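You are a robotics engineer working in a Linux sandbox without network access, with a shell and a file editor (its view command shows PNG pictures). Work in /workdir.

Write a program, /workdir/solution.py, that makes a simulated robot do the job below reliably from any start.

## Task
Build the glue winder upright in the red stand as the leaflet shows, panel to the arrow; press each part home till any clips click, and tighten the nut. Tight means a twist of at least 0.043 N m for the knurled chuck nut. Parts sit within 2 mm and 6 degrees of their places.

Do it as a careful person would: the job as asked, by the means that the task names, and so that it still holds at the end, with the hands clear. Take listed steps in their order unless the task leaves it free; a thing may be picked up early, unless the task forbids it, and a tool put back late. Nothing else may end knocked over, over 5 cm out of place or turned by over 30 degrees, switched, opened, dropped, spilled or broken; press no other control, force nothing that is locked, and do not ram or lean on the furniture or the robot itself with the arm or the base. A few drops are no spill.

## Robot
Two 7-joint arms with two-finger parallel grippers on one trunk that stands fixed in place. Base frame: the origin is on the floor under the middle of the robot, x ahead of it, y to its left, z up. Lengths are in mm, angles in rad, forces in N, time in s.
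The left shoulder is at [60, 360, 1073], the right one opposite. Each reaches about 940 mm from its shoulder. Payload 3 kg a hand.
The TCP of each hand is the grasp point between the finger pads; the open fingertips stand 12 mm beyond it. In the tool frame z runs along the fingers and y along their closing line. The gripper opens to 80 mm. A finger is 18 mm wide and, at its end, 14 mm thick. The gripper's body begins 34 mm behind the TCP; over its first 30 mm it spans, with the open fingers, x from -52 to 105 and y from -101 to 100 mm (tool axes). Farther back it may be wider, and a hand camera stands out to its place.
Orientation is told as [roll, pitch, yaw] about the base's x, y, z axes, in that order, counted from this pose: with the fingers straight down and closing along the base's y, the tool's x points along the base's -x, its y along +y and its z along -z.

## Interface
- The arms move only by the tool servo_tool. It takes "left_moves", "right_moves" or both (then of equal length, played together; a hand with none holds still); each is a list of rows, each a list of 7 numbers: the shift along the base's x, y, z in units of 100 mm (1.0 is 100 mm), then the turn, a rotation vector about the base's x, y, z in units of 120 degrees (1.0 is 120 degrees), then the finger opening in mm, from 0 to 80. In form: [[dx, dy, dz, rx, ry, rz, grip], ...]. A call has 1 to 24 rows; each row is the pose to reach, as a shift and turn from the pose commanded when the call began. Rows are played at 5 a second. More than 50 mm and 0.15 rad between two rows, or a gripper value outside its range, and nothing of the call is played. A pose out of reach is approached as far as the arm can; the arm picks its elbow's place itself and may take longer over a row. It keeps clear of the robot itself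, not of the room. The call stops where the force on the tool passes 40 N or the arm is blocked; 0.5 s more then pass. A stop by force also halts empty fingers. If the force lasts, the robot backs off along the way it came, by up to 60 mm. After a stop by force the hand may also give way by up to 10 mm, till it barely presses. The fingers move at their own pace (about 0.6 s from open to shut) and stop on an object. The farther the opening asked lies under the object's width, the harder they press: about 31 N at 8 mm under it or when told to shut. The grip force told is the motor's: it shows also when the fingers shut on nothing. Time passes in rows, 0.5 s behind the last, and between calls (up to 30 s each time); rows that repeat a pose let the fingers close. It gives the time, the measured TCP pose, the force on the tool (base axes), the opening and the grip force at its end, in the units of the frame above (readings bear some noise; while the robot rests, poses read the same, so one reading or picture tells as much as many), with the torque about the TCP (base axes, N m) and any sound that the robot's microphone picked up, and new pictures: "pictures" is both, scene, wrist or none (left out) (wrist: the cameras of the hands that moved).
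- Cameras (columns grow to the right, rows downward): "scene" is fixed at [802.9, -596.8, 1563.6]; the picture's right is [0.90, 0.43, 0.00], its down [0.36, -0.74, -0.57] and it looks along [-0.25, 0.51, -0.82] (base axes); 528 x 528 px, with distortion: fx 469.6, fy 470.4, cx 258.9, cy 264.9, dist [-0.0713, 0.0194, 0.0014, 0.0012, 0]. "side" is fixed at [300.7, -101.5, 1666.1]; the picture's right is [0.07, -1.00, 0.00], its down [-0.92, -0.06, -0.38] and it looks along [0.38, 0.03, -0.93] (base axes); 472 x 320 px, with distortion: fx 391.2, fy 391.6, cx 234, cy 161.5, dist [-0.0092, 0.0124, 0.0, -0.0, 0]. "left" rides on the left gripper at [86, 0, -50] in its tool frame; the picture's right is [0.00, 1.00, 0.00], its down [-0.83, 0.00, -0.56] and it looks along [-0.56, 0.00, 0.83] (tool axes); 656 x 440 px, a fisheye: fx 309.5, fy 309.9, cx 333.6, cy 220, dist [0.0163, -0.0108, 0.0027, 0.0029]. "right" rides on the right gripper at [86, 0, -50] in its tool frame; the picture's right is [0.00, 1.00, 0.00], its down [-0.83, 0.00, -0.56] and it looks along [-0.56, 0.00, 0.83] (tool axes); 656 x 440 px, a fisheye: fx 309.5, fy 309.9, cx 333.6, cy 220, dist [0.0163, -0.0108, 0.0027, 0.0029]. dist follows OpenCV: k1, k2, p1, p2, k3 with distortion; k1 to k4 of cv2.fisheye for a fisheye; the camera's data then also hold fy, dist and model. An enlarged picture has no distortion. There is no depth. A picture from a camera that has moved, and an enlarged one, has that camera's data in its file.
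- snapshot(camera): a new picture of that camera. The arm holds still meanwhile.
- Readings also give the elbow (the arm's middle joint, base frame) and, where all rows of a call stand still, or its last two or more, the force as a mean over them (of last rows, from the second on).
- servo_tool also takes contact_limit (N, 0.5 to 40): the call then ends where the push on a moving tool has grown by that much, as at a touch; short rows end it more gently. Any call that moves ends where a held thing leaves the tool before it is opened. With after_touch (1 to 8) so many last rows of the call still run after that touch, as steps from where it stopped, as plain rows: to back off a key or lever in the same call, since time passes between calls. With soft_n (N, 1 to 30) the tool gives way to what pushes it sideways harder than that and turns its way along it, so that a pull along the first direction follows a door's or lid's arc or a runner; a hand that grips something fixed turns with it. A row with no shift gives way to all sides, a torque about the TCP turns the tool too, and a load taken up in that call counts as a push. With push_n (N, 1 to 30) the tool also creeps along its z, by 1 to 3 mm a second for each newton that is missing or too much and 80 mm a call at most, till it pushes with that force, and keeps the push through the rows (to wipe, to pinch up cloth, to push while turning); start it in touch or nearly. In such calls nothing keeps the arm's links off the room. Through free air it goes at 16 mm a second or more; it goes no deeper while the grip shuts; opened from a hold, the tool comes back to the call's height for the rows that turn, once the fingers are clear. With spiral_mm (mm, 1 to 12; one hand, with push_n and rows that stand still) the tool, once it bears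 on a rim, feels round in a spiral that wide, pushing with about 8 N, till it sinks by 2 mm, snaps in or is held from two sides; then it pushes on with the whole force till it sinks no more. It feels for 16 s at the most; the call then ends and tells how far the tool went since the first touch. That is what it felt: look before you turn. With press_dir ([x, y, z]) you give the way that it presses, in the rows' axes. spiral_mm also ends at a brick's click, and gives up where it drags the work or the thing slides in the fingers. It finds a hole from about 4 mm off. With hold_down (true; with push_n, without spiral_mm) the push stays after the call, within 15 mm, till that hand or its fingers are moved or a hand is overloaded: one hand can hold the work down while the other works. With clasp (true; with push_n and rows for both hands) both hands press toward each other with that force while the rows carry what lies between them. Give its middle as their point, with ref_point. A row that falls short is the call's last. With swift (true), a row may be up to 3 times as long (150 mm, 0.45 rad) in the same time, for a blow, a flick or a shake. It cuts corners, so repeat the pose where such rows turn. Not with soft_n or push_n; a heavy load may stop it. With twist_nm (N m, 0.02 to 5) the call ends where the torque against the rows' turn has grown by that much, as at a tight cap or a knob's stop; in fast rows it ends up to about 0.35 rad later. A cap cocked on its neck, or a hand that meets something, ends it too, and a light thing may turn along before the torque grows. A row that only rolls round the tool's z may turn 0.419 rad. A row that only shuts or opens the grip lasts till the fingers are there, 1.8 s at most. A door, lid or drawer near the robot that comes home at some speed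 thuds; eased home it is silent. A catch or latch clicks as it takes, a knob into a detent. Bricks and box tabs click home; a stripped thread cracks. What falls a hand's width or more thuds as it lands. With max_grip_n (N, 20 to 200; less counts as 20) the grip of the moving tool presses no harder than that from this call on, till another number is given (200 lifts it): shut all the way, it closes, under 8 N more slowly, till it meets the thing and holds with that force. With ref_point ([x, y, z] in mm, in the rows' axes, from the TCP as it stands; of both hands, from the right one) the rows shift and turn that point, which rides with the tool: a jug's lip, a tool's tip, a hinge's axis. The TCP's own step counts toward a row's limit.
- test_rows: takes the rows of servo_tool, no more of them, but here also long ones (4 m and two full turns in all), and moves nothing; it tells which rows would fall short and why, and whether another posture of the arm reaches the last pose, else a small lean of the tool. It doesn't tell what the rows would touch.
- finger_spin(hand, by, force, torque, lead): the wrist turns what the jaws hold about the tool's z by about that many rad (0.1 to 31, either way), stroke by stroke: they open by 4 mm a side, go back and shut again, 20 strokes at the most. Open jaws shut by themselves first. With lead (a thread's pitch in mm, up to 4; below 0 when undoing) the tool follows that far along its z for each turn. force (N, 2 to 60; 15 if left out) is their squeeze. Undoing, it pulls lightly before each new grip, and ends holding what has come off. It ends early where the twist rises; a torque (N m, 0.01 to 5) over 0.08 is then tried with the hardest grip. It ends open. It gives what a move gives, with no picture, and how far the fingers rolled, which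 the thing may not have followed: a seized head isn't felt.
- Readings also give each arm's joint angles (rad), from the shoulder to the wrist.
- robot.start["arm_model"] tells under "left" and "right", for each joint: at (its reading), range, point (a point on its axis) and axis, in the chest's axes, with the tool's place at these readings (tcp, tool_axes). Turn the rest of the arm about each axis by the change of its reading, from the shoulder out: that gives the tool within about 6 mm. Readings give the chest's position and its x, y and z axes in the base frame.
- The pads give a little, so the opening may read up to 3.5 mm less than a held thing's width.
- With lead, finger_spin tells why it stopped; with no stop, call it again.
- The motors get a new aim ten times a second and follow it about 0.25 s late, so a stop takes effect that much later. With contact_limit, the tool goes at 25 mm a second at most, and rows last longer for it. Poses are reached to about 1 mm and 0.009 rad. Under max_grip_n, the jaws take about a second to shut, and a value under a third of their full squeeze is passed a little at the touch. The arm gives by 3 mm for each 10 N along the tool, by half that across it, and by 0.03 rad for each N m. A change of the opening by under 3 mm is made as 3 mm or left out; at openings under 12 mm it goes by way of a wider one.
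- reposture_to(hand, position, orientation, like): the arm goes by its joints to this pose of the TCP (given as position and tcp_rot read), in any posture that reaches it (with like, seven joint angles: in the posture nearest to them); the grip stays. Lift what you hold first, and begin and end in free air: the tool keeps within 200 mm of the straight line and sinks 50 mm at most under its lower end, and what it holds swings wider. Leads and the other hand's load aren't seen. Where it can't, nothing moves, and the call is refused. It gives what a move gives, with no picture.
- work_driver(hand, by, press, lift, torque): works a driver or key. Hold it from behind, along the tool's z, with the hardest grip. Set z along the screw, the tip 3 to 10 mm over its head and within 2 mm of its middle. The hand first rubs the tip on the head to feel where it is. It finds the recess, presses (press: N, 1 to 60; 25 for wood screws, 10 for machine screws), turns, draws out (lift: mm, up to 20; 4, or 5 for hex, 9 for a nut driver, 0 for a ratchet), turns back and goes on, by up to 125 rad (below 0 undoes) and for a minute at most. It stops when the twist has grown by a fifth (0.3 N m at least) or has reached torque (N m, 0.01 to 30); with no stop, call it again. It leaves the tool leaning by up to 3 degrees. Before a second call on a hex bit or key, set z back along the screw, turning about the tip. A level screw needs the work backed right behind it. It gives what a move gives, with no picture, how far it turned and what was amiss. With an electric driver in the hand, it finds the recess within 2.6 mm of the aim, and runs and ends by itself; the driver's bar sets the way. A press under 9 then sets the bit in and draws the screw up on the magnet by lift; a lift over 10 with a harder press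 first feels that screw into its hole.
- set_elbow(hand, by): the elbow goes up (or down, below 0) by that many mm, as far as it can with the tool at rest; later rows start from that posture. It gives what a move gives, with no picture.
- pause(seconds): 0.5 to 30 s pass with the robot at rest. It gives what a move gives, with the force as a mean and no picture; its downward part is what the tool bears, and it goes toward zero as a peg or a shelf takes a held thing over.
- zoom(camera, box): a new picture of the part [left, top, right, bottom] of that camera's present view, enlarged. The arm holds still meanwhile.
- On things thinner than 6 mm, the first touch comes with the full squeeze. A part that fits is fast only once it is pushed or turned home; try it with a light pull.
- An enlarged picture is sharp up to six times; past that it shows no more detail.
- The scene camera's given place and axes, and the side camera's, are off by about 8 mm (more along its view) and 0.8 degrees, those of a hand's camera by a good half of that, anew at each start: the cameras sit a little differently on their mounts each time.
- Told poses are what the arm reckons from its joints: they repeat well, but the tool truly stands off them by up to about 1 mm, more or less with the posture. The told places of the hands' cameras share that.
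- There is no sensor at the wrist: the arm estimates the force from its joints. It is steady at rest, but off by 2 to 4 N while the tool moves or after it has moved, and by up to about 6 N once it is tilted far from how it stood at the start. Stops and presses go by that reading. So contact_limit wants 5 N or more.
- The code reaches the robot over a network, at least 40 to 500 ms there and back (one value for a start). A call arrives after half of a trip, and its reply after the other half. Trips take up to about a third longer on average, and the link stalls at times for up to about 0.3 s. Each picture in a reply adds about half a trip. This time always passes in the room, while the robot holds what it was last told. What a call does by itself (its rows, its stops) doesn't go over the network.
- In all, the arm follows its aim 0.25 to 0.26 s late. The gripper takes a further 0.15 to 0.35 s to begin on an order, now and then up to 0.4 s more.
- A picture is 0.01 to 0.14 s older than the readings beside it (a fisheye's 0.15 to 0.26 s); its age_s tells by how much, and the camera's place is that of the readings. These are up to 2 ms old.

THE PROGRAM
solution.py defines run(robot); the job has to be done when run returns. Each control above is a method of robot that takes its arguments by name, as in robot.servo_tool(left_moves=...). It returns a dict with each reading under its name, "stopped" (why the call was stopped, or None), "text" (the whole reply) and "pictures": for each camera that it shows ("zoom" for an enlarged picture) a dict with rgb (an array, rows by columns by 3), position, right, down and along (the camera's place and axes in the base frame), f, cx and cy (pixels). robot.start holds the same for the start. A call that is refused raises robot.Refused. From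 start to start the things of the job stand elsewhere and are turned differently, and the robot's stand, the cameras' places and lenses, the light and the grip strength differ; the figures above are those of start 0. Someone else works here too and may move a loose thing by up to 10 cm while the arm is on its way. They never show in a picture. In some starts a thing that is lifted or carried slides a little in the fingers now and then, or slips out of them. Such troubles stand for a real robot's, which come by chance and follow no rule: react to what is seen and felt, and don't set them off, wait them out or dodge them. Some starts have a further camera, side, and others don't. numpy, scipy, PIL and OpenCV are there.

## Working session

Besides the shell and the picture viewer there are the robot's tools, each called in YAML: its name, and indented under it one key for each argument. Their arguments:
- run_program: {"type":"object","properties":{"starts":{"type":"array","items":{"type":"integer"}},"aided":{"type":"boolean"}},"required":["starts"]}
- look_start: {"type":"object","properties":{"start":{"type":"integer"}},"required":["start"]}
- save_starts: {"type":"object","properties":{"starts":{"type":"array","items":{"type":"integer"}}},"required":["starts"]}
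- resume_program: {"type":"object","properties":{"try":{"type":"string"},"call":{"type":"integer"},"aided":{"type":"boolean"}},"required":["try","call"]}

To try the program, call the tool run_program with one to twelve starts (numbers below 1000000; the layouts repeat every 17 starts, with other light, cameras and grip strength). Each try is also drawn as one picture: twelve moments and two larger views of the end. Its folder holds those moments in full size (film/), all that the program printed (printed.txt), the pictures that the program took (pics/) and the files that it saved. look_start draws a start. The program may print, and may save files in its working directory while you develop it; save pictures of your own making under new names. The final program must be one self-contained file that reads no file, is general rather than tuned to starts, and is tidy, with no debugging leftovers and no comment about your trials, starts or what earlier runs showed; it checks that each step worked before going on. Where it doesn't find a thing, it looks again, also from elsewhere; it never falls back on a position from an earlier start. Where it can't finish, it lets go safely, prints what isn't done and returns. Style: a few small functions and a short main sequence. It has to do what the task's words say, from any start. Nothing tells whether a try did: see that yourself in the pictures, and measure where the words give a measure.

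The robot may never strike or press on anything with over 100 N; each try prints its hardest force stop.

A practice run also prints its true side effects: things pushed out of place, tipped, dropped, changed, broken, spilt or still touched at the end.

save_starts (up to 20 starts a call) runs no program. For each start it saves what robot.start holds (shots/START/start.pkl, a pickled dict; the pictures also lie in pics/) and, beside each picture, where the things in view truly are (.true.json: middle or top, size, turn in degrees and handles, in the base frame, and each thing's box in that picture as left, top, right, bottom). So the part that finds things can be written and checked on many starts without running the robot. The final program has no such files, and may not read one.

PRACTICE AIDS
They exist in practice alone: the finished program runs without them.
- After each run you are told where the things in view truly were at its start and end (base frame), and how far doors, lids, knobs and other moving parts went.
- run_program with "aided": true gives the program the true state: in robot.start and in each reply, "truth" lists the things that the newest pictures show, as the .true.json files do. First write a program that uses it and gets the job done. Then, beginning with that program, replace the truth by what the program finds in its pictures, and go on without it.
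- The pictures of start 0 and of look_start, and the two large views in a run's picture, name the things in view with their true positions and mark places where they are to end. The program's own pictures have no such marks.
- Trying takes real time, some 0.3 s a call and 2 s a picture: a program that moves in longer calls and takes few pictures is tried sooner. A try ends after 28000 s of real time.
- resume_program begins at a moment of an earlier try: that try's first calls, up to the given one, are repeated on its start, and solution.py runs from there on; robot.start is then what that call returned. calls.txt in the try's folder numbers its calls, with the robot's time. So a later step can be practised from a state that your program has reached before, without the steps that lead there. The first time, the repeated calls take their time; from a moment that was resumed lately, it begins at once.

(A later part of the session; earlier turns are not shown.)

run_program:
  starts: [39,40,41,42,46,48]
  aided: true

```text
start 39: the program ran to its end; ended at 1647 s after 757 calls; force stops 1, the hardest at 40 N; side effects: none; picture: runs/038_start39/film.png
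truly, at the start (base frame, mm): tail piece middle [487.0, 325.0, 747.0], turned -68.0 degrees; blue contact board middle [468.0, 115.0, 754.0], turned -45.0 degrees; round cell middle [703.0, 197.0, 757.0], turned -123.0 degrees; green control board middle [509.0, 255.0, 754.0], turned -45.0 degrees; drive motor middle [533.0, 164.0, 756.0], turned -162.0 degrees; gearbox middle [717.0, 154.0, 761.0], turned -4.0 degrees; ball bearing middle [631.0, -48.0, 755.0], turned -45.0 degrees; collet middle [749.0, -148.0, 746.0], turned -143.0 degrees; winding rod middle [768.0, 89.0, 792.0], turned -45.0 degrees; cell sleeve middle [521.0, -50.0, 750.0], turned 147.0 degrees; motor mount middle [536.0, 77.0, 747.0], turned -146.0 degrees; tool housing middle [626.0, 39.0, 757.0], turned 47.0 degrees; nose piece middle [680.0, -97.0, 756.0], turned -45.0 degrees; chuck body middle [383.0, 232.0, 746.0], turned -24.0 degrees; knurled chuck nut middle [786.0, 196.0, 748.0], turned -41.0 degrees; grey parts board middle [513.0, 209.0, 746.0], turned -45.0 degrees
truly, at the end (base frame, mm): tail piece middle [629.0, 113.0, 761.0], turned -46.0 degrees; blue contact board middle [629.0, 113.0, 763.0], turned -45.0 degrees; round cell middle [630.0, 113.0, 782.0], turned -122.0 degrees; green control board middle [629.0, 113.0, 800.0], turned -46.0 degrees; drive motor middle [629.0, 113.0, 819.0], turned 136.0 degrees; gearbox middle [629.0, 113.0, 845.0], turned -45.0 degrees; ball bearing middle [629.0, 113.0, 844.0], turned -48.0 degrees; collet middle [630.0, 113.0, 875.0], turned -93.0 degrees; winding rod middle [630.0, 112.0, 916.0], turned -49.0 degrees; cell sleeve middle [629.0, 113.0, 785.0], turned 134.0 degrees; motor mount middle [629.0, 113.0, 809.0], turned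 135.0 degrees; tool housing middle [629.0, 113.0, 807.0], turned -45.0 degrees; nose piece middle [629.0, 113.0, 853.0], turned -45.0 degrees; chuck body middle [629.0, 113.0, 868.0], turned 86.0 degrees; knurled chuck nut middle [629.0, 113.0, 877.0], turned -85.0 degrees
The glue winder is built and its nut is tight.

start 40: the program ran to its end; ended at 1557 s after 712 calls; force stops 0; side effects: none; picture: runs/038_start40/film.png
truly, at the start (base frame, mm): tail piece middle [722.0, 161.0, 747.0], turned -152.0 degrees; blue contact board middle [503.0, 79.0, 754.0], turned -45.0 degrees; round cell middle [446.0, 236.0, 757.0], turned -7.0 degrees; green control board middle [544.0, 219.0, 754.0], turned -45.0 degrees; drive motor middle [624.0, 217.0, 756.0], turned -62.0 degrees; gearbox middle [597.0, -92.0, 761.0], turned 177.0 degrees; ball bearing middle [704.0, -77.0, 755.0], turned -47.0 degrees; winding rod middle [848.0, 54.0, 792.0], turned -47.0 degrees; cell sleeve middle [602.0, 18.0, 750.0], turned 44.0 degrees; motor mount middle [359.0, 138.0, 747.0], turned 100.0 degrees; tool housing middle [664.0, -173.0, 753.0], turned -132.0 degrees; nose piece middle [752.0, -128.0, 756.0], turned -47.0 degrees; chuck body middle [539.0, -36.0, 746.0], turned -138.0 degrees; knurled chuck nut middle [660.0, -18.0, 748.0], turned 172.0 degrees; grey parts board middle [548.0, 173.0, 746.0], turned -45.0 degrees
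truly, at the end (base frame, mm): tail piece middle [665.0, 78.0, 761.0], turned 134.0 degrees; blue contact board middle [664.0, 78.0, 763.0], turned -46.0 degrees; round cell middle [665.0, 78.0, 782.0], turned 7.0 degrees; green control board middle [664.0, 78.0, 800.0], turned -46.0 degrees; drive motor middle [665.0, 78.0, 819.0], turned -43.0 degrees; gearbox middle [665.0, 78.0, 845.0], turned 139.0 degrees; ball bearing middle [665.0, 78.0, 844.0], turned -16.0 degrees; winding rod middle [665.0, 77.0, 916.0], turned -59.0 degrees; cell sleeve middle [665.0, 78.0, 785.0], turned 134.0 degrees; motor mount middle [665.0, 78.0, 809.0], turned 134.0 degrees; tool housing middle [665.0, 78.0, 807.0], turned -46.0 degrees; nose piece middle [665.0, 78.0, 853.0], turned -46.0 degrees; chuck body middle [665.0, 78.0, 868.0], turned -119.0 degrees; knurled chuck nut middle [665.0, 78.0, 877.0], turned -138.0 degrees
The glue winder is built and its nut is tight.

start 41: the program ran to its end; ended at 230 s after 110 calls; force stops 0; side effects: none; picture: runs/038_start41/film.png
truly, at the start (base frame, mm): tail piece middle [578.0, 209.0, 747.0], turned -106.0 degrees; blue contact board middle [531.0, -56.0, 754.0], turned -42.0 degrees; round cell middle [694.0, -115.0, 757.0], turned -150.0 degrees; green control board middle [566.0, 86.0, 754.0], turned -42.0 degrees; drive motor middle [580.0, -100.0, 751.0], turned 146.0 degrees; gearbox middle [485.0, -6.0, 766.0], turned 29.0 degrees; ball bearing middle [677.0, -257.0, 755.0], turned -42.0 degrees; winding rod middle [807.0, -113.0, 792.0], turned -42.0 degrees; cell sleeve middle [643.0, -57.0, 752.0], turned 24.0 degrees; motor mount middle [409.0, 45.0, 747.0], turned 126.0 degrees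; tool housing middle [809.0, 30.0, 753.0], turned 118.0 degrees; nose piece middle [729.0, -304.0, 756.0], turned -42.0 degrees; chuck body middle [737.0, 105.0, 746.0], turned -164.0 degrees; knurled chuck nut middle [578.0, -181.0, 748.0], turned -155.0 degrees; grey parts board middle [768.0, -208.0, 754.0], turned -42.0 degrees; grey parts board middle [572.0, 40.0, 746.0], turned -42.0 degrees
truly, at the end (base frame, mm): tail piece middle [625.0, 228.0, 747.0], turned -106.0 degrees; blue contact board middle [531.0, -56.0, 754.0], turned -42.0 degrees; round cell middle [694.0, -115.0, 757.0], turned -150.0 degrees; green control board middle [566.0, 86.0, 754.0], turned -42.0 degrees; drive motor middle [580.0, -100.0, 751.0], turned 146.0 degrees; gearbox middle [485.0, -6.0, 766.0], turned 29.0 degrees; ball bearing middle [677.0, -257.0, 755.0], turned -42.0 degrees; winding rod middle [807.0, -113.0, 792.0], turned -42.0 degrees; cell sleeve middle [481.0, 79.0, 761.0], turned -1.0 degrees; motor mount middle [409.0, 45.0, 747.0], turned 126.0 degrees; tool housing middle [809.0, 30.0, 753.0], turned 118.0 degrees; nose piece middle [729.0, -304.0, 756.0], turned -42.0 degrees; chuck body middle [737.0, 105.0, 746.0], turned -164.0 degrees; knurled chuck nut middle [578.0, -181.0, 748.0], turned -155.0 degrees; door lever middle [750.0, 766.0, 1021.0], turned to -0.0 degrees (shut 0.0, open 40.0)
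truly, parts that move: door lever turns from 0 (shut) to 40 (open) degrees: -0 at the start, -0 to -0 on the way, -0 at the end
Stopped: there is no way to bring the tail piece to its place. Not done: build the tail piece in, build the contact board in, build the cell sleeve in, build the cell in, build the control board in, build the motor mount in, build the motor in, build the gearbox in, build the bearing in, build the housing in, build the nose piece in, build the chuck body in, build the collet in, build the rod in, build the nut in, tighten the nut, set the rod upright.

start 42: the program ran to its end; ended at 1017 s after 495 calls; force stops 0; side effects: none; picture: runs/038_start42/film.png
truly, at the start (base frame, mm): tail piece middle [385.0, 26.0, 752.0], turned -16.0 degrees; blue contact board middle [433.0, -62.0, 754.0], turned -45.0 degrees; round cell middle [668.0, 23.0, 757.0], turned 84.0 degrees; green control board middle [474.0, 78.0, 754.0], turned -45.0 degrees; drive motor middle [524.0, 86.0, 756.0], turned 90.0 degrees; gearbox middle [630.0, -106.0, 761.0], turned -37.0 degrees; ball bearing middle [619.0, -231.0, 755.0], turned -42.0 degrees; collet middle [505.0, -242.0, 746.0], turned 70.0 degrees; winding rod middle [749.0, -87.0, 792.0], turned -42.0 degrees; cell sleeve middle [558.0, 152.0, 752.0], turned 66.0 degrees; motor mount middle [354.0, 84.0, 747.0], turned -13.0 degrees; tool housing middle [598.0, 4.0, 757.0], turned 69.0 degrees; nose piece middle [671.0, -278.0, 756.0], turned -42.0 degrees; chuck body middle [343.0, -80.0, 746.0], turned -140.0 degrees; knurled chuck nut middle [505.0, -145.0, 748.0], turned 85.0 degrees; grey parts board middle [477.0, 32.0, 746.0], turned -45.0 degrees
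truly, at the end (base frame, mm): tail piece middle [594.0, -63.0, 761.0], turned -45.0 degrees; blue contact board middle [594.0, -63.0, 763.0], turned -45.0 degrees; round cell middle [594.0, -63.0, 782.0], turned 6.0 degrees; green control board middle [594.0, -63.0, 800.0], turned -45.0 degrees; drive motor middle [594.0, -63.0, 819.0], turned 134.0 degrees; gearbox middle [593.0, -63.0, 845.0], turned -46.0 degrees; ball bearing middle [593.0, -63.0, 844.0], turned 4.0 degrees; collet middle [505.0, -242.0, 746.0], turned 70.0 degrees; winding rod middle [749.0, -87.0, 792.0], turned -42.0 degrees; cell sleeve middle [594.0, -63.0, 785.0], turned 135.0 degrees; motor mount middle [594.0, -63.0, 809.0], turned -45.0 degrees; tool housing middle [594.0, -63.0, 807.0], turned -45.0 degrees; nose piece middle [594.0, -63.0, 853.0], turned -45.0 degrees; chuck body middle [489.0, -149.0, 749.0], turned -80.0 degrees; knurled chuck nut middle [506.0, -145.0, 748.0], turned 84.0 degrees
truly, parts that move: door turns from 0 (shut) to 100 (open) degrees: 0 at the start, 0 to 0 on the way, 0 at the end
Stopped: there is no way to bring the chuck body to its place. Not done: build the chuck body in, build the collet in, build the rod in, build the nut in, tighten the nut, set the rod upright.

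start 46: the program ran to its end; ended at 1184 s after 619 calls; force stops 0; side effects: none; picture: runs/038_start46/film.png
truly, at the start (base frame, mm): tail piece middle [482.0, 87.0, 747.0], turned 155.0 degrees; blue contact board middle [569.0, 103.0, 754.0], turned -82.0 degrees; round cell middle [459.0, -142.0, 757.0], turned 22.0 degrees; green control board middle [686.0, 190.0, 754.0], turned -82.0 degrees; drive motor middle [485.0, 209.0, 751.0], turned -93.0 degrees; gearbox middle [762.0, 222.0, 766.0], turned 165.0 degrees; ball bearing middle [560.0, -127.0, 755.0], turned -94.0 degrees; winding rod middle [753.0, -143.0, 792.0], turned -94.0 degrees; cell sleeve middle [485.0, 12.0, 750.0], turned 67.0 degrees; motor mount middle [558.0, 20.0, 747.0], turned -148.0 degrees; tool housing middle [665.0, -212.0, 758.0], turned 145.0 degrees; nose piece middle [554.0, -197.0, 756.0], turned -94.0 degrees; chuck body middle [722.0, -154.0, 751.0], turned -24.0 degrees; knurled chuck nut middle [625.0, -61.0, 748.0], turned -69.0 degrees; grey parts board middle [655.0, -170.0, 754.0], turned -94.0 degrees; grey parts board middle [661.0, 151.0, 746.0], turned -82.0 degrees
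truly, at the end (base frame, mm): tail piece middle [675.0, -15.0, 761.0], turned 90.0 degrees; blue contact board middle [675.0, -15.0, 763.0], turned -90.0 degrees; round cell middle [675.0, -15.0, 782.0], turned 54.0 degrees; green control board middle [675.0, -15.0, 800.0], turned -90.0 degrees; drive motor middle [675.0, -15.0, 819.0], turned -90.0 degrees; gearbox middle [675.0, -15.0, 845.0], turned 90.0 degrees; ball bearing middle [675.0, -15.0, 844.0], turned -96.0 degrees; winding rod middle [754.0, -143.0, 792.0], turned -94.0 degrees; cell sleeve middle [675.0, -15.0, 785.0], turned 90.0 degrees; motor mount middle [675.0, -15.0, 809.0], turned -90.0 degrees; tool housing middle [675.0, -15.0, 807.0], turned -90.0 degrees; nose piece middle [675.0, -15.0, 853.0], turned -90.0 degrees; chuck body middle [675.0, -15.0, 868.0], turned -77.0 degrees; knurled chuck nut middle [625.0, -61.0, 748.0], turned -69.0 degrees; swollen battery middle [610.0, -670.0, 743.0], turned -90.0 degrees; yellow back cover middle [725.0, -514.0, 755.0], turned -90.0 degrees
Stopped: there is no way to bring the rod to its place. Not done: build the rod in, build the nut in, tighten the nut, set the rod upright.

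start 48: the program ran to its end; ended at 779 s after 409 calls; force stops 0; side effects: none; picture: runs/038_start48/film.png
truly, at the start (base frame, mm): tail piece middle [643.0, -163.0, 752.0], turned -167.0 degrees; blue contact board middle [462.0, -200.0, 754.0], turned -90.0 degrees; round cell middle [386.0, -332.0, 757.0], turned 103.0 degrees; green control board middle [590.0, -130.0, 754.0], turned -90.0 degrees; drive motor middle [471.0, -336.0, 751.0], turned 119.0 degrees; gearbox middle [602.0, -265.0, 761.0], turned -117.0 degrees; ball bearing middle [471.0, -427.0, 755.0], turned -90.0 degrees; collet middle [598.0, -551.0, 746.0], turned 74.0 degrees; winding rod middle [665.0, -428.0, 792.0], turned -90.0 degrees; cell sleeve middle [697.0, -37.0, 750.0], turned 147.0 degrees; motor mount middle [530.0, -271.0, 747.0], turned -114.0 degrees; tool housing middle [687.0, -391.0, 758.0], turned -180.0 degrees; nose piece middle [471.0, -497.0, 756.0], turned -90.0 degrees; chuck body middle [581.0, -385.0, 748.0], turned 50.0 degrees; knurled chuck nut middle [679.0, -304.0, 748.0], turned -45.0 degrees; grey parts board middle [560.0, -165.0, 746.0], turned -90.0 degrees
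truly, at the end (base frame, mm): tail piece middle [575.0, -315.0, 761.0], turned 90.0 degrees; blue contact board middle [575.0, -315.0, 763.0], turned 89.0 degrees; round cell middle [575.0, -315.0, 782.0], turned -118.0 degrees; green control board middle [575.0, -315.0, 800.0], turned 90.0 degrees; drive motor middle [575.0, -315.0, 819.0], turned 90.0 degrees; gearbox middle [602.0, -265.0, 761.0], turned -117.0 degrees; ball bearing middle [471.0, -427.0, 755.0], turned -90.0 degrees; collet middle [598.0, -551.0, 746.0], turned 74.0 degrees; winding rod middle [665.0, -428.0, 792.0], turned -90.0 degrees; cell sleeve middle [575.0, -315.0, 785.0], turned 90.0 degrees; motor mount middle [575.0, -315.0, 809.0], turned -90.0 degrees; tool housing middle [687.0, -391.0, 758.0], turned -180.0 degrees; nose piece middle [471.0, -497.0, 756.0], turned -90.0 degrees; chuck body middle [581.0, -385.0, 748.0], turned 50.0 degrees; knurled chuck nut middle [679.0, -304.0, 748.0], turned -45.0 degrees; grey parts board middle [569.0, -462.0, 754.0], turned -90.0 degrees
Stopped: something is in the way of the right hand. Not done: build the gearbox in, build the bearing in, build the housing in, build the nose piece in, build the chuck body in, build the collet in, build the rod in, build the nut in, tighten the nut, set the rod upright.
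```

```bash
cd /workdir; ls; ls src; wc -l src/*; ls runs/038_start41; cat dev/mk.sh
```

```text
dev
pics
runs
shots
solution.py
src
src_0230
src_1540
start0
summ.py
a_head.py
b_shape.py
c_models.py
c_parts.py
d_vision.py
d_wsearch.py
e_arm.py
f_room.py
h_survey.py
i_plan.py
j_hands.py
k_build.py
l_nut.py
x_main.py
    79 src/a_head.py
   150 src/b_shape.py
    95 src/c_models.py
    70 src/c_parts.py
   210 src/d_vision.py
    69 src/d_wsearch.py
   182 src/e_arm.py
   172 src/f_room.py
   130 src/h_survey.py
   206 src/i_plan.py
   132 src/j_hands.py
   213 src/k_build.py
   126 src/l_nut.py
    84 src/x_main.py
  1918 total
calls.txt
cp_clear_round_stand.pkl
cp_survey.pkl
cp_withdraw.pkl
d067_m.jpg
d067_m.pkl
d085_m.jpg
d085_m.pkl
film
film.png
log.txt
pics
printed.txt
solution.py
tiles.pkl
#!/bin/bash
cd /workdir; cat src/[a-x]_*.py dev/harness.py "$@" > /workdir/solution.py
```

```bash
cd /workdir; cat src/a_head.py src/b_shape.py src/c_models.py src/c_parts.py
```

```text
"""Builds the glue winder in the red stand, part by part, as its leaflet shows.

Every part has a small 3D model. Its pose is found by fitting the model's edges to enlarged pictures of the
hand cameras. One hand carries a part, the other one looks on, and each step is checked before the next begins.
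Lengths are in mm, forces in N, and poses are 4 x 4 matrices in the base frame.
"""
import contextlib
import copy
import itertools
from dataclasses import dataclass, replace

import cv2
import numpy as np
from scipy.spatial import cKDTree
from scipy.spatial.transform import Rotation

X, Y, Z = np.eye(3)


class Trouble(Exception):
    """A step did not work."""


# ---------------------------------------------------------------- poses

def pose(at=(0, 0, 0), rot=np.eye(3)):
    matrix = np.eye(4)
    matrix[:3, :3], matrix[:3, 3] = rot, at
    return matrix


def shift(x=0.0, y=0.0, z=0.0):
    return pose((x, y, z))


def turn(axis, degrees):
    return pose(rot=Rotation.from_rotvec(np.radians(degrees) * np.asarray(axis, float)).as_matrix())


def about(point, rotation):
    """The same turn, with its axis through the point."""
    return pose(point) @ rotation @ pose(-np.asarray(point))


def nudge(step):
    """The pose for a shift and a rotation vector, six numbers in all."""
    return pose(step[:3], Rotation.from_rotvec(step[3:]).as_matrix())


def inverse(p):
    return pose(-p[:3, :3].T @ p[:3, 3], p[:3, :3].T)


def apply(p, points):
    return np.asarray(points, float) @ p[:3, :3].T + p[:3, 3]


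def unit(v):
    v = np.asarray(v, float)
    return v / (np.linalg.norm(v, axis=-1, keepdims=True) + 1e-12)


def rotvec(a, b):
    """The rotation vector that turns pose a into pose b, in the base's axes."""
    return Rotation.from_matrix(b[:3, :3] @ a[:3, :3].T).as_rotvec()


def angle(a, b):
    return np.degrees(np.linalg.norm(rotvec(a, b)))


def distance(a, b):
    return np.linalg.norm(a[:3, 3] - b[:3, 3])


def heading(v):
    return np.degrees(np.arctan2(v[1], v[0]))


# ---------------------------------------------------------------- shapes

# The ranges of hue (degrees), saturation and brightness in which each colour may show.
COLOURS = {
    "red": ((-12, 12), (0.3, 1), (0.15, 1)), "copper": ((10, 32), (0.24, 1), (0.2, 1)),
    "orange": ((17, 35), (0.33, 1), (0.12, 1)), "gold": ((38, 62), (0.26, 1), (0.12, 1)),
    "green": ((125, 180), (0.25, 1), (0.08, 1)), "blue": ((212, 232), (0.45, 1), (0.22, 1)),
    "black": ((-30, 330), (0, 0.5), (0, 0.33)), "white": ((-30, 330), (0, 0.19), (0.25, 1)),
    "steel": ((-30, 330), (0, 0.38), (0.3, 1)), "grey": ((-30, 330), (0, 0.38), (0.2, 1)),
    "any": ((-30, 330), (0, 1), (0, 1)),
}


def outline(z, a, b=None, r=None):
    """28 points round a rounded rectangle a x b at height z, or round a circle of diameter a."""
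    b, r = (a, a / 2) if b is None else (b, r)
    arc = np.radians(np.arange(4)[:, None] * 90 + np.linspace(0, 90, 7)).ravel()
    corner = np.repeat([[1, 1], [-1, 1], [-1, -1], [1, -1]], 7, axis=0) * (a / 2 - r, b / 2 - r)
    return np.c_[corner + r * np.c_[np.cos(arc), np.sin(arc)], np.full(28, float(z))]


def solid(*profile, at=np.eye(4)):
    """A skin over outlines, listed from the bottom's middle outward and up; a word sets the colour from there on."""
    rings, colours, colour = [], [], None
    for item in profile:
        if isinstance(item, str):
            colour = item
        else:
            rings.append(apply(at, outline(*item) if isinstance(item, tuple) else item))
            colours.append(colour)
    return np.array(rings), colours[1:]


def patch(colour, corners, at):
    """A flat, printed mark with these corners (anticlockwise), just over the plane z = 0 of the pose."""
    ring = np.asarray(corners, float)[np.arange(28) * len(corners) // 28, :2]
    return solid(colour, np.c_[ring, np.zeros(28)], np.tile([*ring.mean(axis=0), 0], (28, 1)), at=at @ shift(z=0.05))


class Shape:
    """The triangles of some solids, with dots on their faces and points on all edges that may show in a picture."""

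    def __init__(self, *solids, spacing=1.0, dots=300):
        triangles, self.colours, edges = [], [], []
        for rings, colours in solids:
            ahead = np.roll(rings, -1, axis=1)
            normals = unit(np.cross(ahead[1:] - rings[:-1], rings[1:] - ahead[:-1]))
            for i, colour in enumerate(colours):
                for corners in ((rings[i], ahead[i], ahead[i + 1]), (rings[i], ahead[i + 1], rings[i + 1])):
                    band = np.stack(corners, axis=1)
                    band = band[np.linalg.norm(np.cross(band[:, 1] - band[:, 0], band[:, 2] - band[:, 0]), axis=1) > 1e-6]
                    triangles.append(band)
                    self.colours += [colour] * len(band)
                real = np.flatnonzero(np.linalg.norm(normals[i], axis=1) > 0.5)
                edges += [(rings[i, k], rings[i + 1, k], normals[i, j], normals[i, k], False)
                          for j, k in zip(np.roll(real, 1), real)]
            for i in range(len(rings)):
                below, above = max(i - 1, 0), min(i, len(colours) - 1)
                border = below == above or colours[below] != colours[above]
                edges += [(p, q, m, n, border) for p, q, m, n in zip(rings[i], ahead[i], normals[below], normals[above])]
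        self.triangles, self.colours = np.concatenate(triangles), np.array(self.colours)
        self.low, self.high = self.triangles.min(axis=(0, 1)), self.triangles.max(axis=(0, 1))
        self.middle, self.radius = (self.low + self.high) / 2, np.linalg.norm(self.high - self.low) / 2
        self._sample([e for e in edges if np.linalg.norm(e[1] - e[0]) > 1e-3], spacing)
        self._sprinkle(dots)
        self.sketches = {}

    def _sprinkle(self, count):
        first, second, third = self.triangles.transpose(1, 0, 2)
        normals = np.cross(second - first, third - first)
        areas = np.cumsum(np.linalg.norm(normals, axis=1))
        face = np.searchsorted(areas, (np.arange(count) + 0.5) / count * areas[-1])
        shares = np.random.default_rng(0).dirichlet([1, 1, 1], count)
        self.dots, self.normals = np.einsum("nk,nkj->nj", shares, self.triangles[face]), unit(normals[face])
        self.dot_colours = np.array([list(COLOURS).index(colour) for colour in self.colours[face]])

    def _sample(self, edges, spacing):
        start, end, first, second, border = map(np.array, zip(*edges))
        length = np.linalg.norm(end - start, axis=1)
        count = np.ceil(length / spacing).astype(int)
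        edge = np.repeat(np.arange(len(count)), count)
        share = (np.arange(len(edge)) - np.repeat(np.cumsum(count) - count, count) + 0.5) / count[edge]
        self.points = start[edge] + share[:, None] * (end - start)[edge]
        self.tangents, self.lengths = unit(end - start)[edge], (length / count)[edge]
        self.sides = np.stack([first[edge], second[edge]])
        self.marked = (border | (np.sum(first * second, axis=1) < 0.8))[edge]

    def first_hits(self, eye, rays):
        """How far along each ray from the eye the shape is met, in ray lengths, and on which triangle."""
        corners = self.triangles - eye
        walls = np.cross(corners[:, [2, 0, 1]], corners[:, [1, 2, 0]])
        volume = np.sum(walls[:, 0] * corners[:, 0], axis=1)
        facing = np.flatnonzero(volume > 1e-6)
        if not len(facing):
            return np.full(len(rays), np.inf), np.zeros(len(rays), int)
        shares = [rays @ (walls[facing, k] / volume[facing, None]).T for k in range(3)]
        nearness = np.where((shares[0] >= 0) & (shares[1] >= 0) & (shares[2] >= 0), sum(shares), 0)
        return 1 / np.maximum(nearness.max(axis=1), 1e-9), facing[nearness.argmax(axis=1)]

    def edges_from(self, eye):
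        """The numbers of the edge points that show from the eye, and how much each counts."""
        facing = np.sum(self.sides * (eye - self.points), axis=2) > 0
        rim = facing[0] != facing[1]
        chosen = np.flatnonzero(rim | (self.marked & facing[0]))
        chosen = chosen[~self.hides(eye, self.points[chosen])]
        return chosen, self.lengths[chosen] * np.where(rim[chosen], 1, 0.5)

    def dots_from(self, eye):
        chosen = np.flatnonzero(np.sum(unit(eye - self.dots) * self.normals, axis=1) > 0.2)
        return chosen[~self.hides(eye, self.dots[chosen])]

    def sketch_from(self, eye):
        """Fewer edge points with their weights, and dots, as they show from about there; kept for the next time."""
        away = np.linalg.norm(eye - self.middle)
        key = (*np.round(7 * (eye - self.middle) / away), np.round(np.log(away)))
        if key not in self.sketches:
            chosen, weights = self.edges_from(eye)
            shares = np.searchsorted(np.cumsum(weights), (np.arange(160) + 0.5) / 160 * weights.sum())
            kept, counts = np.unique(chosen[shares], return_counts=True)
            self.sketches[key] = kept, counts, self.dots_from(eye)
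        return self.sketches[key]

    def hides(self, eye, points):
        rays = points - eye
        return (1 - self.first_hits(eye, rays)[0]) * np.linalg.norm(rays, axis=1) > 0.25


@dataclass(eq=False)
class Thing:
    """A shape at a pose."""
    shape: Shape
    pose: np.ndarray

    @property
    def middle(self):
        return apply(self.pose, self.shape.middle)

    @property
    def dots(self):
        return apply(self.pose, self.shape.dots)

    def hides(self, eye, points):
        back = inverse(self.pose)
        eye, points = apply(back, eye), apply(back, points)
        rays = unit(points - eye)
        near = np.linalg.norm(np.cross(rays, self.shape.middle - eye), axis=1) < self.shape.radius
        hidden = np.zeros(len(points), bool)
        if near.any():
            hidden[near] = self.shape.hides(eye, points[near])
        return hidden


# ---------------------------------------------------------------- the kit and the gripper

def slab(z, wide, near, far):
    return outline(z, wide, far - near, 0) + (0, (near + far) / 2, 0)


def block(low, high, colour="steel"):
    size, foot = np.subtract(high, low), np.add(high, low)[:2] / 2
    return solid(colour, (0, 0), (0, *size[:2], 0), (size[2], *size[:2], 0), (size[2], 0), at=shift(*foot, low[2]))


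def post(x, y, width, height):
    return solid("any", (0, width), (height, width), (height, 0), at=shift(x, y))


def at_pins(*profile):
    return [solid(*profile, at=shift(x=x)) for x in (-10.6, 10.6)]


def housing_shape():
    tube, bore, front = (32, 26, 4), (28.8, 22.8, 2.5), shift(y=-13) @ turn(X, 90)
    ribs = [item for z in np.arange(5.1, 21, 3) for item in ((z - 0.3, *tube), "any", (z + 0.3, *tube), "grey")]
    return Shape(solid("grey", (0, *bore), (0, *tube), *ribs, (90, *tube), (90, *bore), "any", (0, *bore)),
                 patch("black", [(-10, 25), (10, 25), (10, 84), (-10, 84)], front),
                 *[patch("blue", outline(0, 10), front @ shift(y=z, z=0.3)) for z in (33, 74)], dots=900)


STAND = Shape(
    solid("red", (0, 70, 70, 6.1), (12.45, 70, 70, 6.1), (13.25, 68.4, 68.4, 5.3), (13.25, 44.6, 38.6, 10.1),
          (19.25, 44.6, 38.6, 10.1), (19.25, 32.45, 26.45, 4), (13.3, 32.45, 26.45, 4), (13.3, 0)),
    patch("white", [(-26, -22.1), (-19, -32.2), (-12, -22.1)], shift(z=13.25)), dots=900)

SHAPES = {
    "tail piece": Shape(solid(
        "black", (0, 0), (0, 32, 26, 4), (6.1, 32, 26, 4), (7.1, 30, 24, 3), (7.1, 28.4, 22.4, 2.7),
        (13.1, 28.4, 22.4, 2.7), (13.1, 25.9, 19.9, 1.5), (7.1, 25.9, 19.9, 1.5), (7.1, 0))),
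    "contact board": Shape(solid(
        "blue", (0, 0), (0, 24.95, 19.15, 0.6), (2.3, 24.95, 19.15, 0.6), (2.3, 8.8), "steel", (3, 5.3), (3.2, 0))),
    "cell sleeve": Shape(
        solid("white", (0, 17), (0, 25, 18.75, 0), (27.1, 25, 18.75, 0), (27.1, 17), "any", (0, 17)),
        *at_pins("white", (27.1, 2.45), (40.4, 2.45), (41.8, 1), (41.8, 0))),
    "cell": Shape(solid(
        "green", (0, 0), (0, 16.45), (27.75, 16.45), "red", (32.3, 16.45), (32.3, 6), "steel", (33.8, 6), (33.8, 0))),
    "control board": Shape(
        solid("green", (0, 0), (0, 26.6, 19.4, 0.7), (2.45, 26.6, 19.4, 0.7), (2.45, 8, 8, 0),
              "black", (2.75, 8, 8, 0), (2.75, 0)),
        *at_pins("green", (2.45, 3), (0, 3))),
    "motor mount": Shape(
        solid("orange", (0, 0), (0, 26.4, 19.25, 1.15), (13.9, 26.4, 19.25, 1.15), (13.9, 16, 12.5, 1),
              (5, 16, 12.5, 1), (5, 0)),
        *at_pins("orange", (13.9, 3.05), (0, 3.05))),
    "motor": Shape(solid(
        "black", (0, 0), (0, 15.45, 12.05, 3.5), (2.5, 15.45, 12.05, 3.5), "steel", (20.35, 15.45, 12.05, 3.5),
        (20.85, 14.45, 11.05, 3), (20.85, 4), "gold", (22.85, 4), (22.85, 0))),
    "gearbox": Shape(solid(
        "gold", (0, 0), (0, 18.4, 14.9, 2.7), (18.35, 18.4, 14.9, 2.7), (18.35, 3),
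        "steel", (42.3, 3), (43.4, 1.6), (43.4, 0))),
    "bearing": Shape(solid(
        "steel", (0, 4.8), (0, 12.7), (5.2, 12.7), (5.2, 10.05), "blue", (5.2, 6.55), "steel", (5.2, 4.8), (0, 4.8))),
    "housing": housing_shape(),
    "nose piece": Shape(solid(
        "black", (0, 4.4), (0, 28.3, 22.25, 3), (5.85, 28.3, 22.25, 3), (5.85, 32, 26, 4), (9.9, 32, 26, 4),
        (10.9, 30, 24, 3), (10.9, 10.3), "steel", (10.9, 4.4), "black", (0, 4.4))),
    "chuck body": Shape(solid(
        "gold", (0, 5), (0, 12.65), (10, 12.65), (10, 9.1), (18.7, 9.1), (18.7, 5.5), (0, 5))),
    "collet": Shape(solid(
        "steel", (0, 0), (0, 4.9), (9.45, 4.9), "copper", (9.45, 6.3), (13.15, 6.3), (13.15, 3.85), (11, 2.2), (11, 0))),
    "rod": Shape(solid("steel", (0, 0), (0, 1.86), (89.7, 1.86), (94.2, 1.45), (94.2, 0))),
    "nut": Shape(solid("blue", (0, 9), (0, 15.95), (15.6, 15.95), (15.6, 5.6), (14.6, 3), (0, 9))),
}

FINGER = Shape(
    solid("black", slab(-4.9, 0, 5, 5), slab(-4.9, 17.1, 0, 9.45), slab(10.45, 17.1, 0, 9.45), slab(12.5, 10.65, 0, 9.45),
          slab(12.5, 0, 5, 5)),
    solid("white", slab(-4.9, 17.1, 9.45, 14.4), slab(10.45, 17.1, 9.45, 14.2), slab(12.5, 10.65, 9.45, 14.2),
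          slab(12.5, 0, 12, 12)),
    solid("white", slab(-37.2, 19.7, 17.8, 28.4), slab(-22.05, 21, 17.4, 25.1), slab(-4.9, 17.1, 8.15, 15.65)),
    solid("white", slab(-37.2, 19.7, 11.5, 17.8), slab(-23.2, 21, 11.5, 17.4), slab(-22.05, 20.3, 12.7, 17.4),
          slab(-22.05, 0, 15, 15)), spacing=0.7)
PAD = np.array([[-8.7, 0, -4.7], [-8.7, 0, 10.3], [-5.8, 0, 12.55], [5.8, 0, 12.55], [8.7, 0, 10.3], [8.7, 0, -4.7]])
HAND = np.array([[(-21, -102, -100), (21, 102, -34)], [(-53, -20, -78), (-20, 20, -41)], [(70, -14, -84), (97, 14, -46)],
                 [(97, -14, -78), (108, 14, -55)], [(20, -9, -100), (80, 9, -66)], [(-46, -46, -150), (46, 46, -100)]], float)
PALM = Shape(*[block(*box) for box in HAND[:5]], spacing=50)

ROD_IN_HOLDER = Shape(solid("grey", (0, 13), (24, 13), (24, 3)), solid("any", (24, 1.86), (94.2, 1.86), (94.2, 0)))
BOLTS = Shape(block((-11, -53, 0), (11, 53, 3)), *[post(0, y, 9, 7) for y in (-44.5, 44.5)], dots=500)
BOARD = Shape(solid("any", (0, 140, 260, 6), (5, 140, 260, 6), (5, 0)), spacing=4)
POSTS = {"left board": Shape(post(35, -98, 12, 12.5), post(-35, 30, 12, 12.5), dots=150),
         "right board": Shape(post(-35, -97, 10, 12.5), post(35, -97, 16, 10), post(35, -38, 17, 12), post(-35, 97, 13, 29))}
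LEAFLET = Shape(solid("any", (-2, 0), (-2, 420, 326, 0), (0, 420, 326, 0), (0, 0), at=turn(X, 54) @ shift(y=163)),
                patch("white", [(-210, 0), (210, 0), (210, 10), (-210, 10)], turn(X, 54)), spacing=8, dots=2500)
NEXT_KIT = Shape(block((270, 6, 0), (372, 98, 5)), block((288, 30, 5), (352, 78, 24)), block((420, 22, 0), (560, 85, 35)),
                 solid("any", slab(0, 440, 168, 400), slab(270, 440, 364, 400), at=shift(x=488)), spacing=100, dots=4000)

UPRIGHT, UPSIDE_DOWN, ON_FRONT, ON_BACK, ON_SIDE = np.eye(4), turn(X, 180), turn(X, 90), turn(X, -90), turn(Y, 90)


@dataclass(eq=False)
class Part:
    """What the leaflet tells of a part. Heights on it count from its bottom, those in the build from the stand's foot."""
    name: str
    colour: str  # by which it is sought
    seat: float  # the height of its bottom over that of its last gate
    gates: dict  # the parts that guide it on its way down, each with the height on it where that begins
    tips: tuple  # the heights on it at which the fingertips may end, the best first
    top: float  # the height up to which the pads can hold it
    sides: tuple = ()  # the turns of a hand that closes along its y at which it fits the fingers; none if it is round
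    press: float = 4.0
    drops: bool = False  # whether it has to be let go at its gate, as the fingers can't follow it
    lean: float = 5.0  # how many degrees it may lean at its seat
    rests: tuple = (UPRIGHT,)  # how it is likely to lie
    mark: float = None  # the height up to which it catches the eye, if not all of it does

    @property
    def shape(self):
        return SHAPES[self.name]

    @property
    def base(self):
        return list(self.gates)[-1]

    @property
    def travel(self):
        """How far it goes down from the mouth of its last gate."""
        return self.gates[self.base] - self.seat

    @property
    def has_clips(self):
        return self.press > 20

    def width(self, side):
        """How wide it is between the pads of a hand that is turned by side."""
        corners = self.shape.triangles.reshape(-1, 3)
        return 2 * np.max(corners[corners[:, 2] > self.tips[0]] @ turn(Z, side)[:3, 1])

    def stances(self, tumbled):
        """The rests and yaws in which to look for it: the likely ones, or all if it may have tumbled."""
        rests = (UPRIGHT, UPSIDE_DOWN, ON_FRONT, *((ON_BACK, ON_SIDE) if self.sides else ())) if tumbled else self.rests
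        count = int(np.clip(self.shape.radius, 12, 30))
        return [(rest, 180 * i / count) for rest in rests
                for i in range(2 * count if abs(rest[2, 2]) < 0.5 else count if self.sides else 1)]


ACROSS_Y, EITHER_WAY = (0, 180), (0, 180, 90, 270)
PARTS = {part.name: part for part in [
    Part("tail piece", "black", 14.1, {"stand": 19.25}, (8.6,), 13.1, EITHER_WAY, 8),
    Part("contact board", "blue", 7.1, {"tail piece": 13.1}, (-0.3,), 2.3, ACROSS_Y, drops=True),
    Part("cell sleeve", "white", 9.5, {"tail piece": 13.1}, (12, 19, 5), 27.1, EITHER_WAY, 26, rests=(ON_FRONT,)),
    Part("cell", "green", 0.8, {"cell sleeve": 27.1}, (28.5, 8), 32.3, rests=(UPRIGHT, ON_FRONT)),
    Part("control board", "green", 34.55, {"cell sleeve": 41.8}, (-2.5, 0), 2.45, ACROSS_Y),
    Part("motor mount", "orange", 37.95, {"cell sleeve": 41.8}, (2, 9), 13.9, EITHER_WAY, 22),
    Part("motor", "steel", 5.1, {"motor mount": 13.9}, (10.5, 15), 20.4, EITHER_WAY, 6),
    Part("gearbox", "gold", 15.5, {"motor": 22.85}, (3, 14), 18.3, EITHER_WAY, 6),
    Part("bearing", "blue", 18.4, {"gearbox": 43.4}, (0.8,), 5.2),
    Part("housing", "grey", 7.1, {"gearbox": 18.35, "motor mount": 13.9, "tail piece": 13.1}, (64, 40, 10), 90,
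         EITHER_WAY, 23, rests=(ON_FRONT, ON_BACK), mark=24),
    Part("nose piece", "black", 84.4, {"gearbox": 43.4, "housing": 90}, (6.6,), 10.4, EITHER_WAY, 23),
    Part("chuck body", "gold", 35.6, {"gearbox": 43.4}, (0.8,), 10, press=23, rests=(ON_FRONT,)),
    Part("collet", "copper", 9.7, {"chuck body": 18.7}, (10.2,), 13.1, lean=7),
    Part("rod", "steel", 0.4, {"collet": 13.15}, (66, 40), 94, press=5, lean=10),
    Part("nut", "blue", 13.3, {"rod": 78.5, "chuck body": 18.7}, (3, 9), 15.6),
]}
ON_THE_SHAFT = ("motor", "gearbox", "bearing", "nose piece")
```

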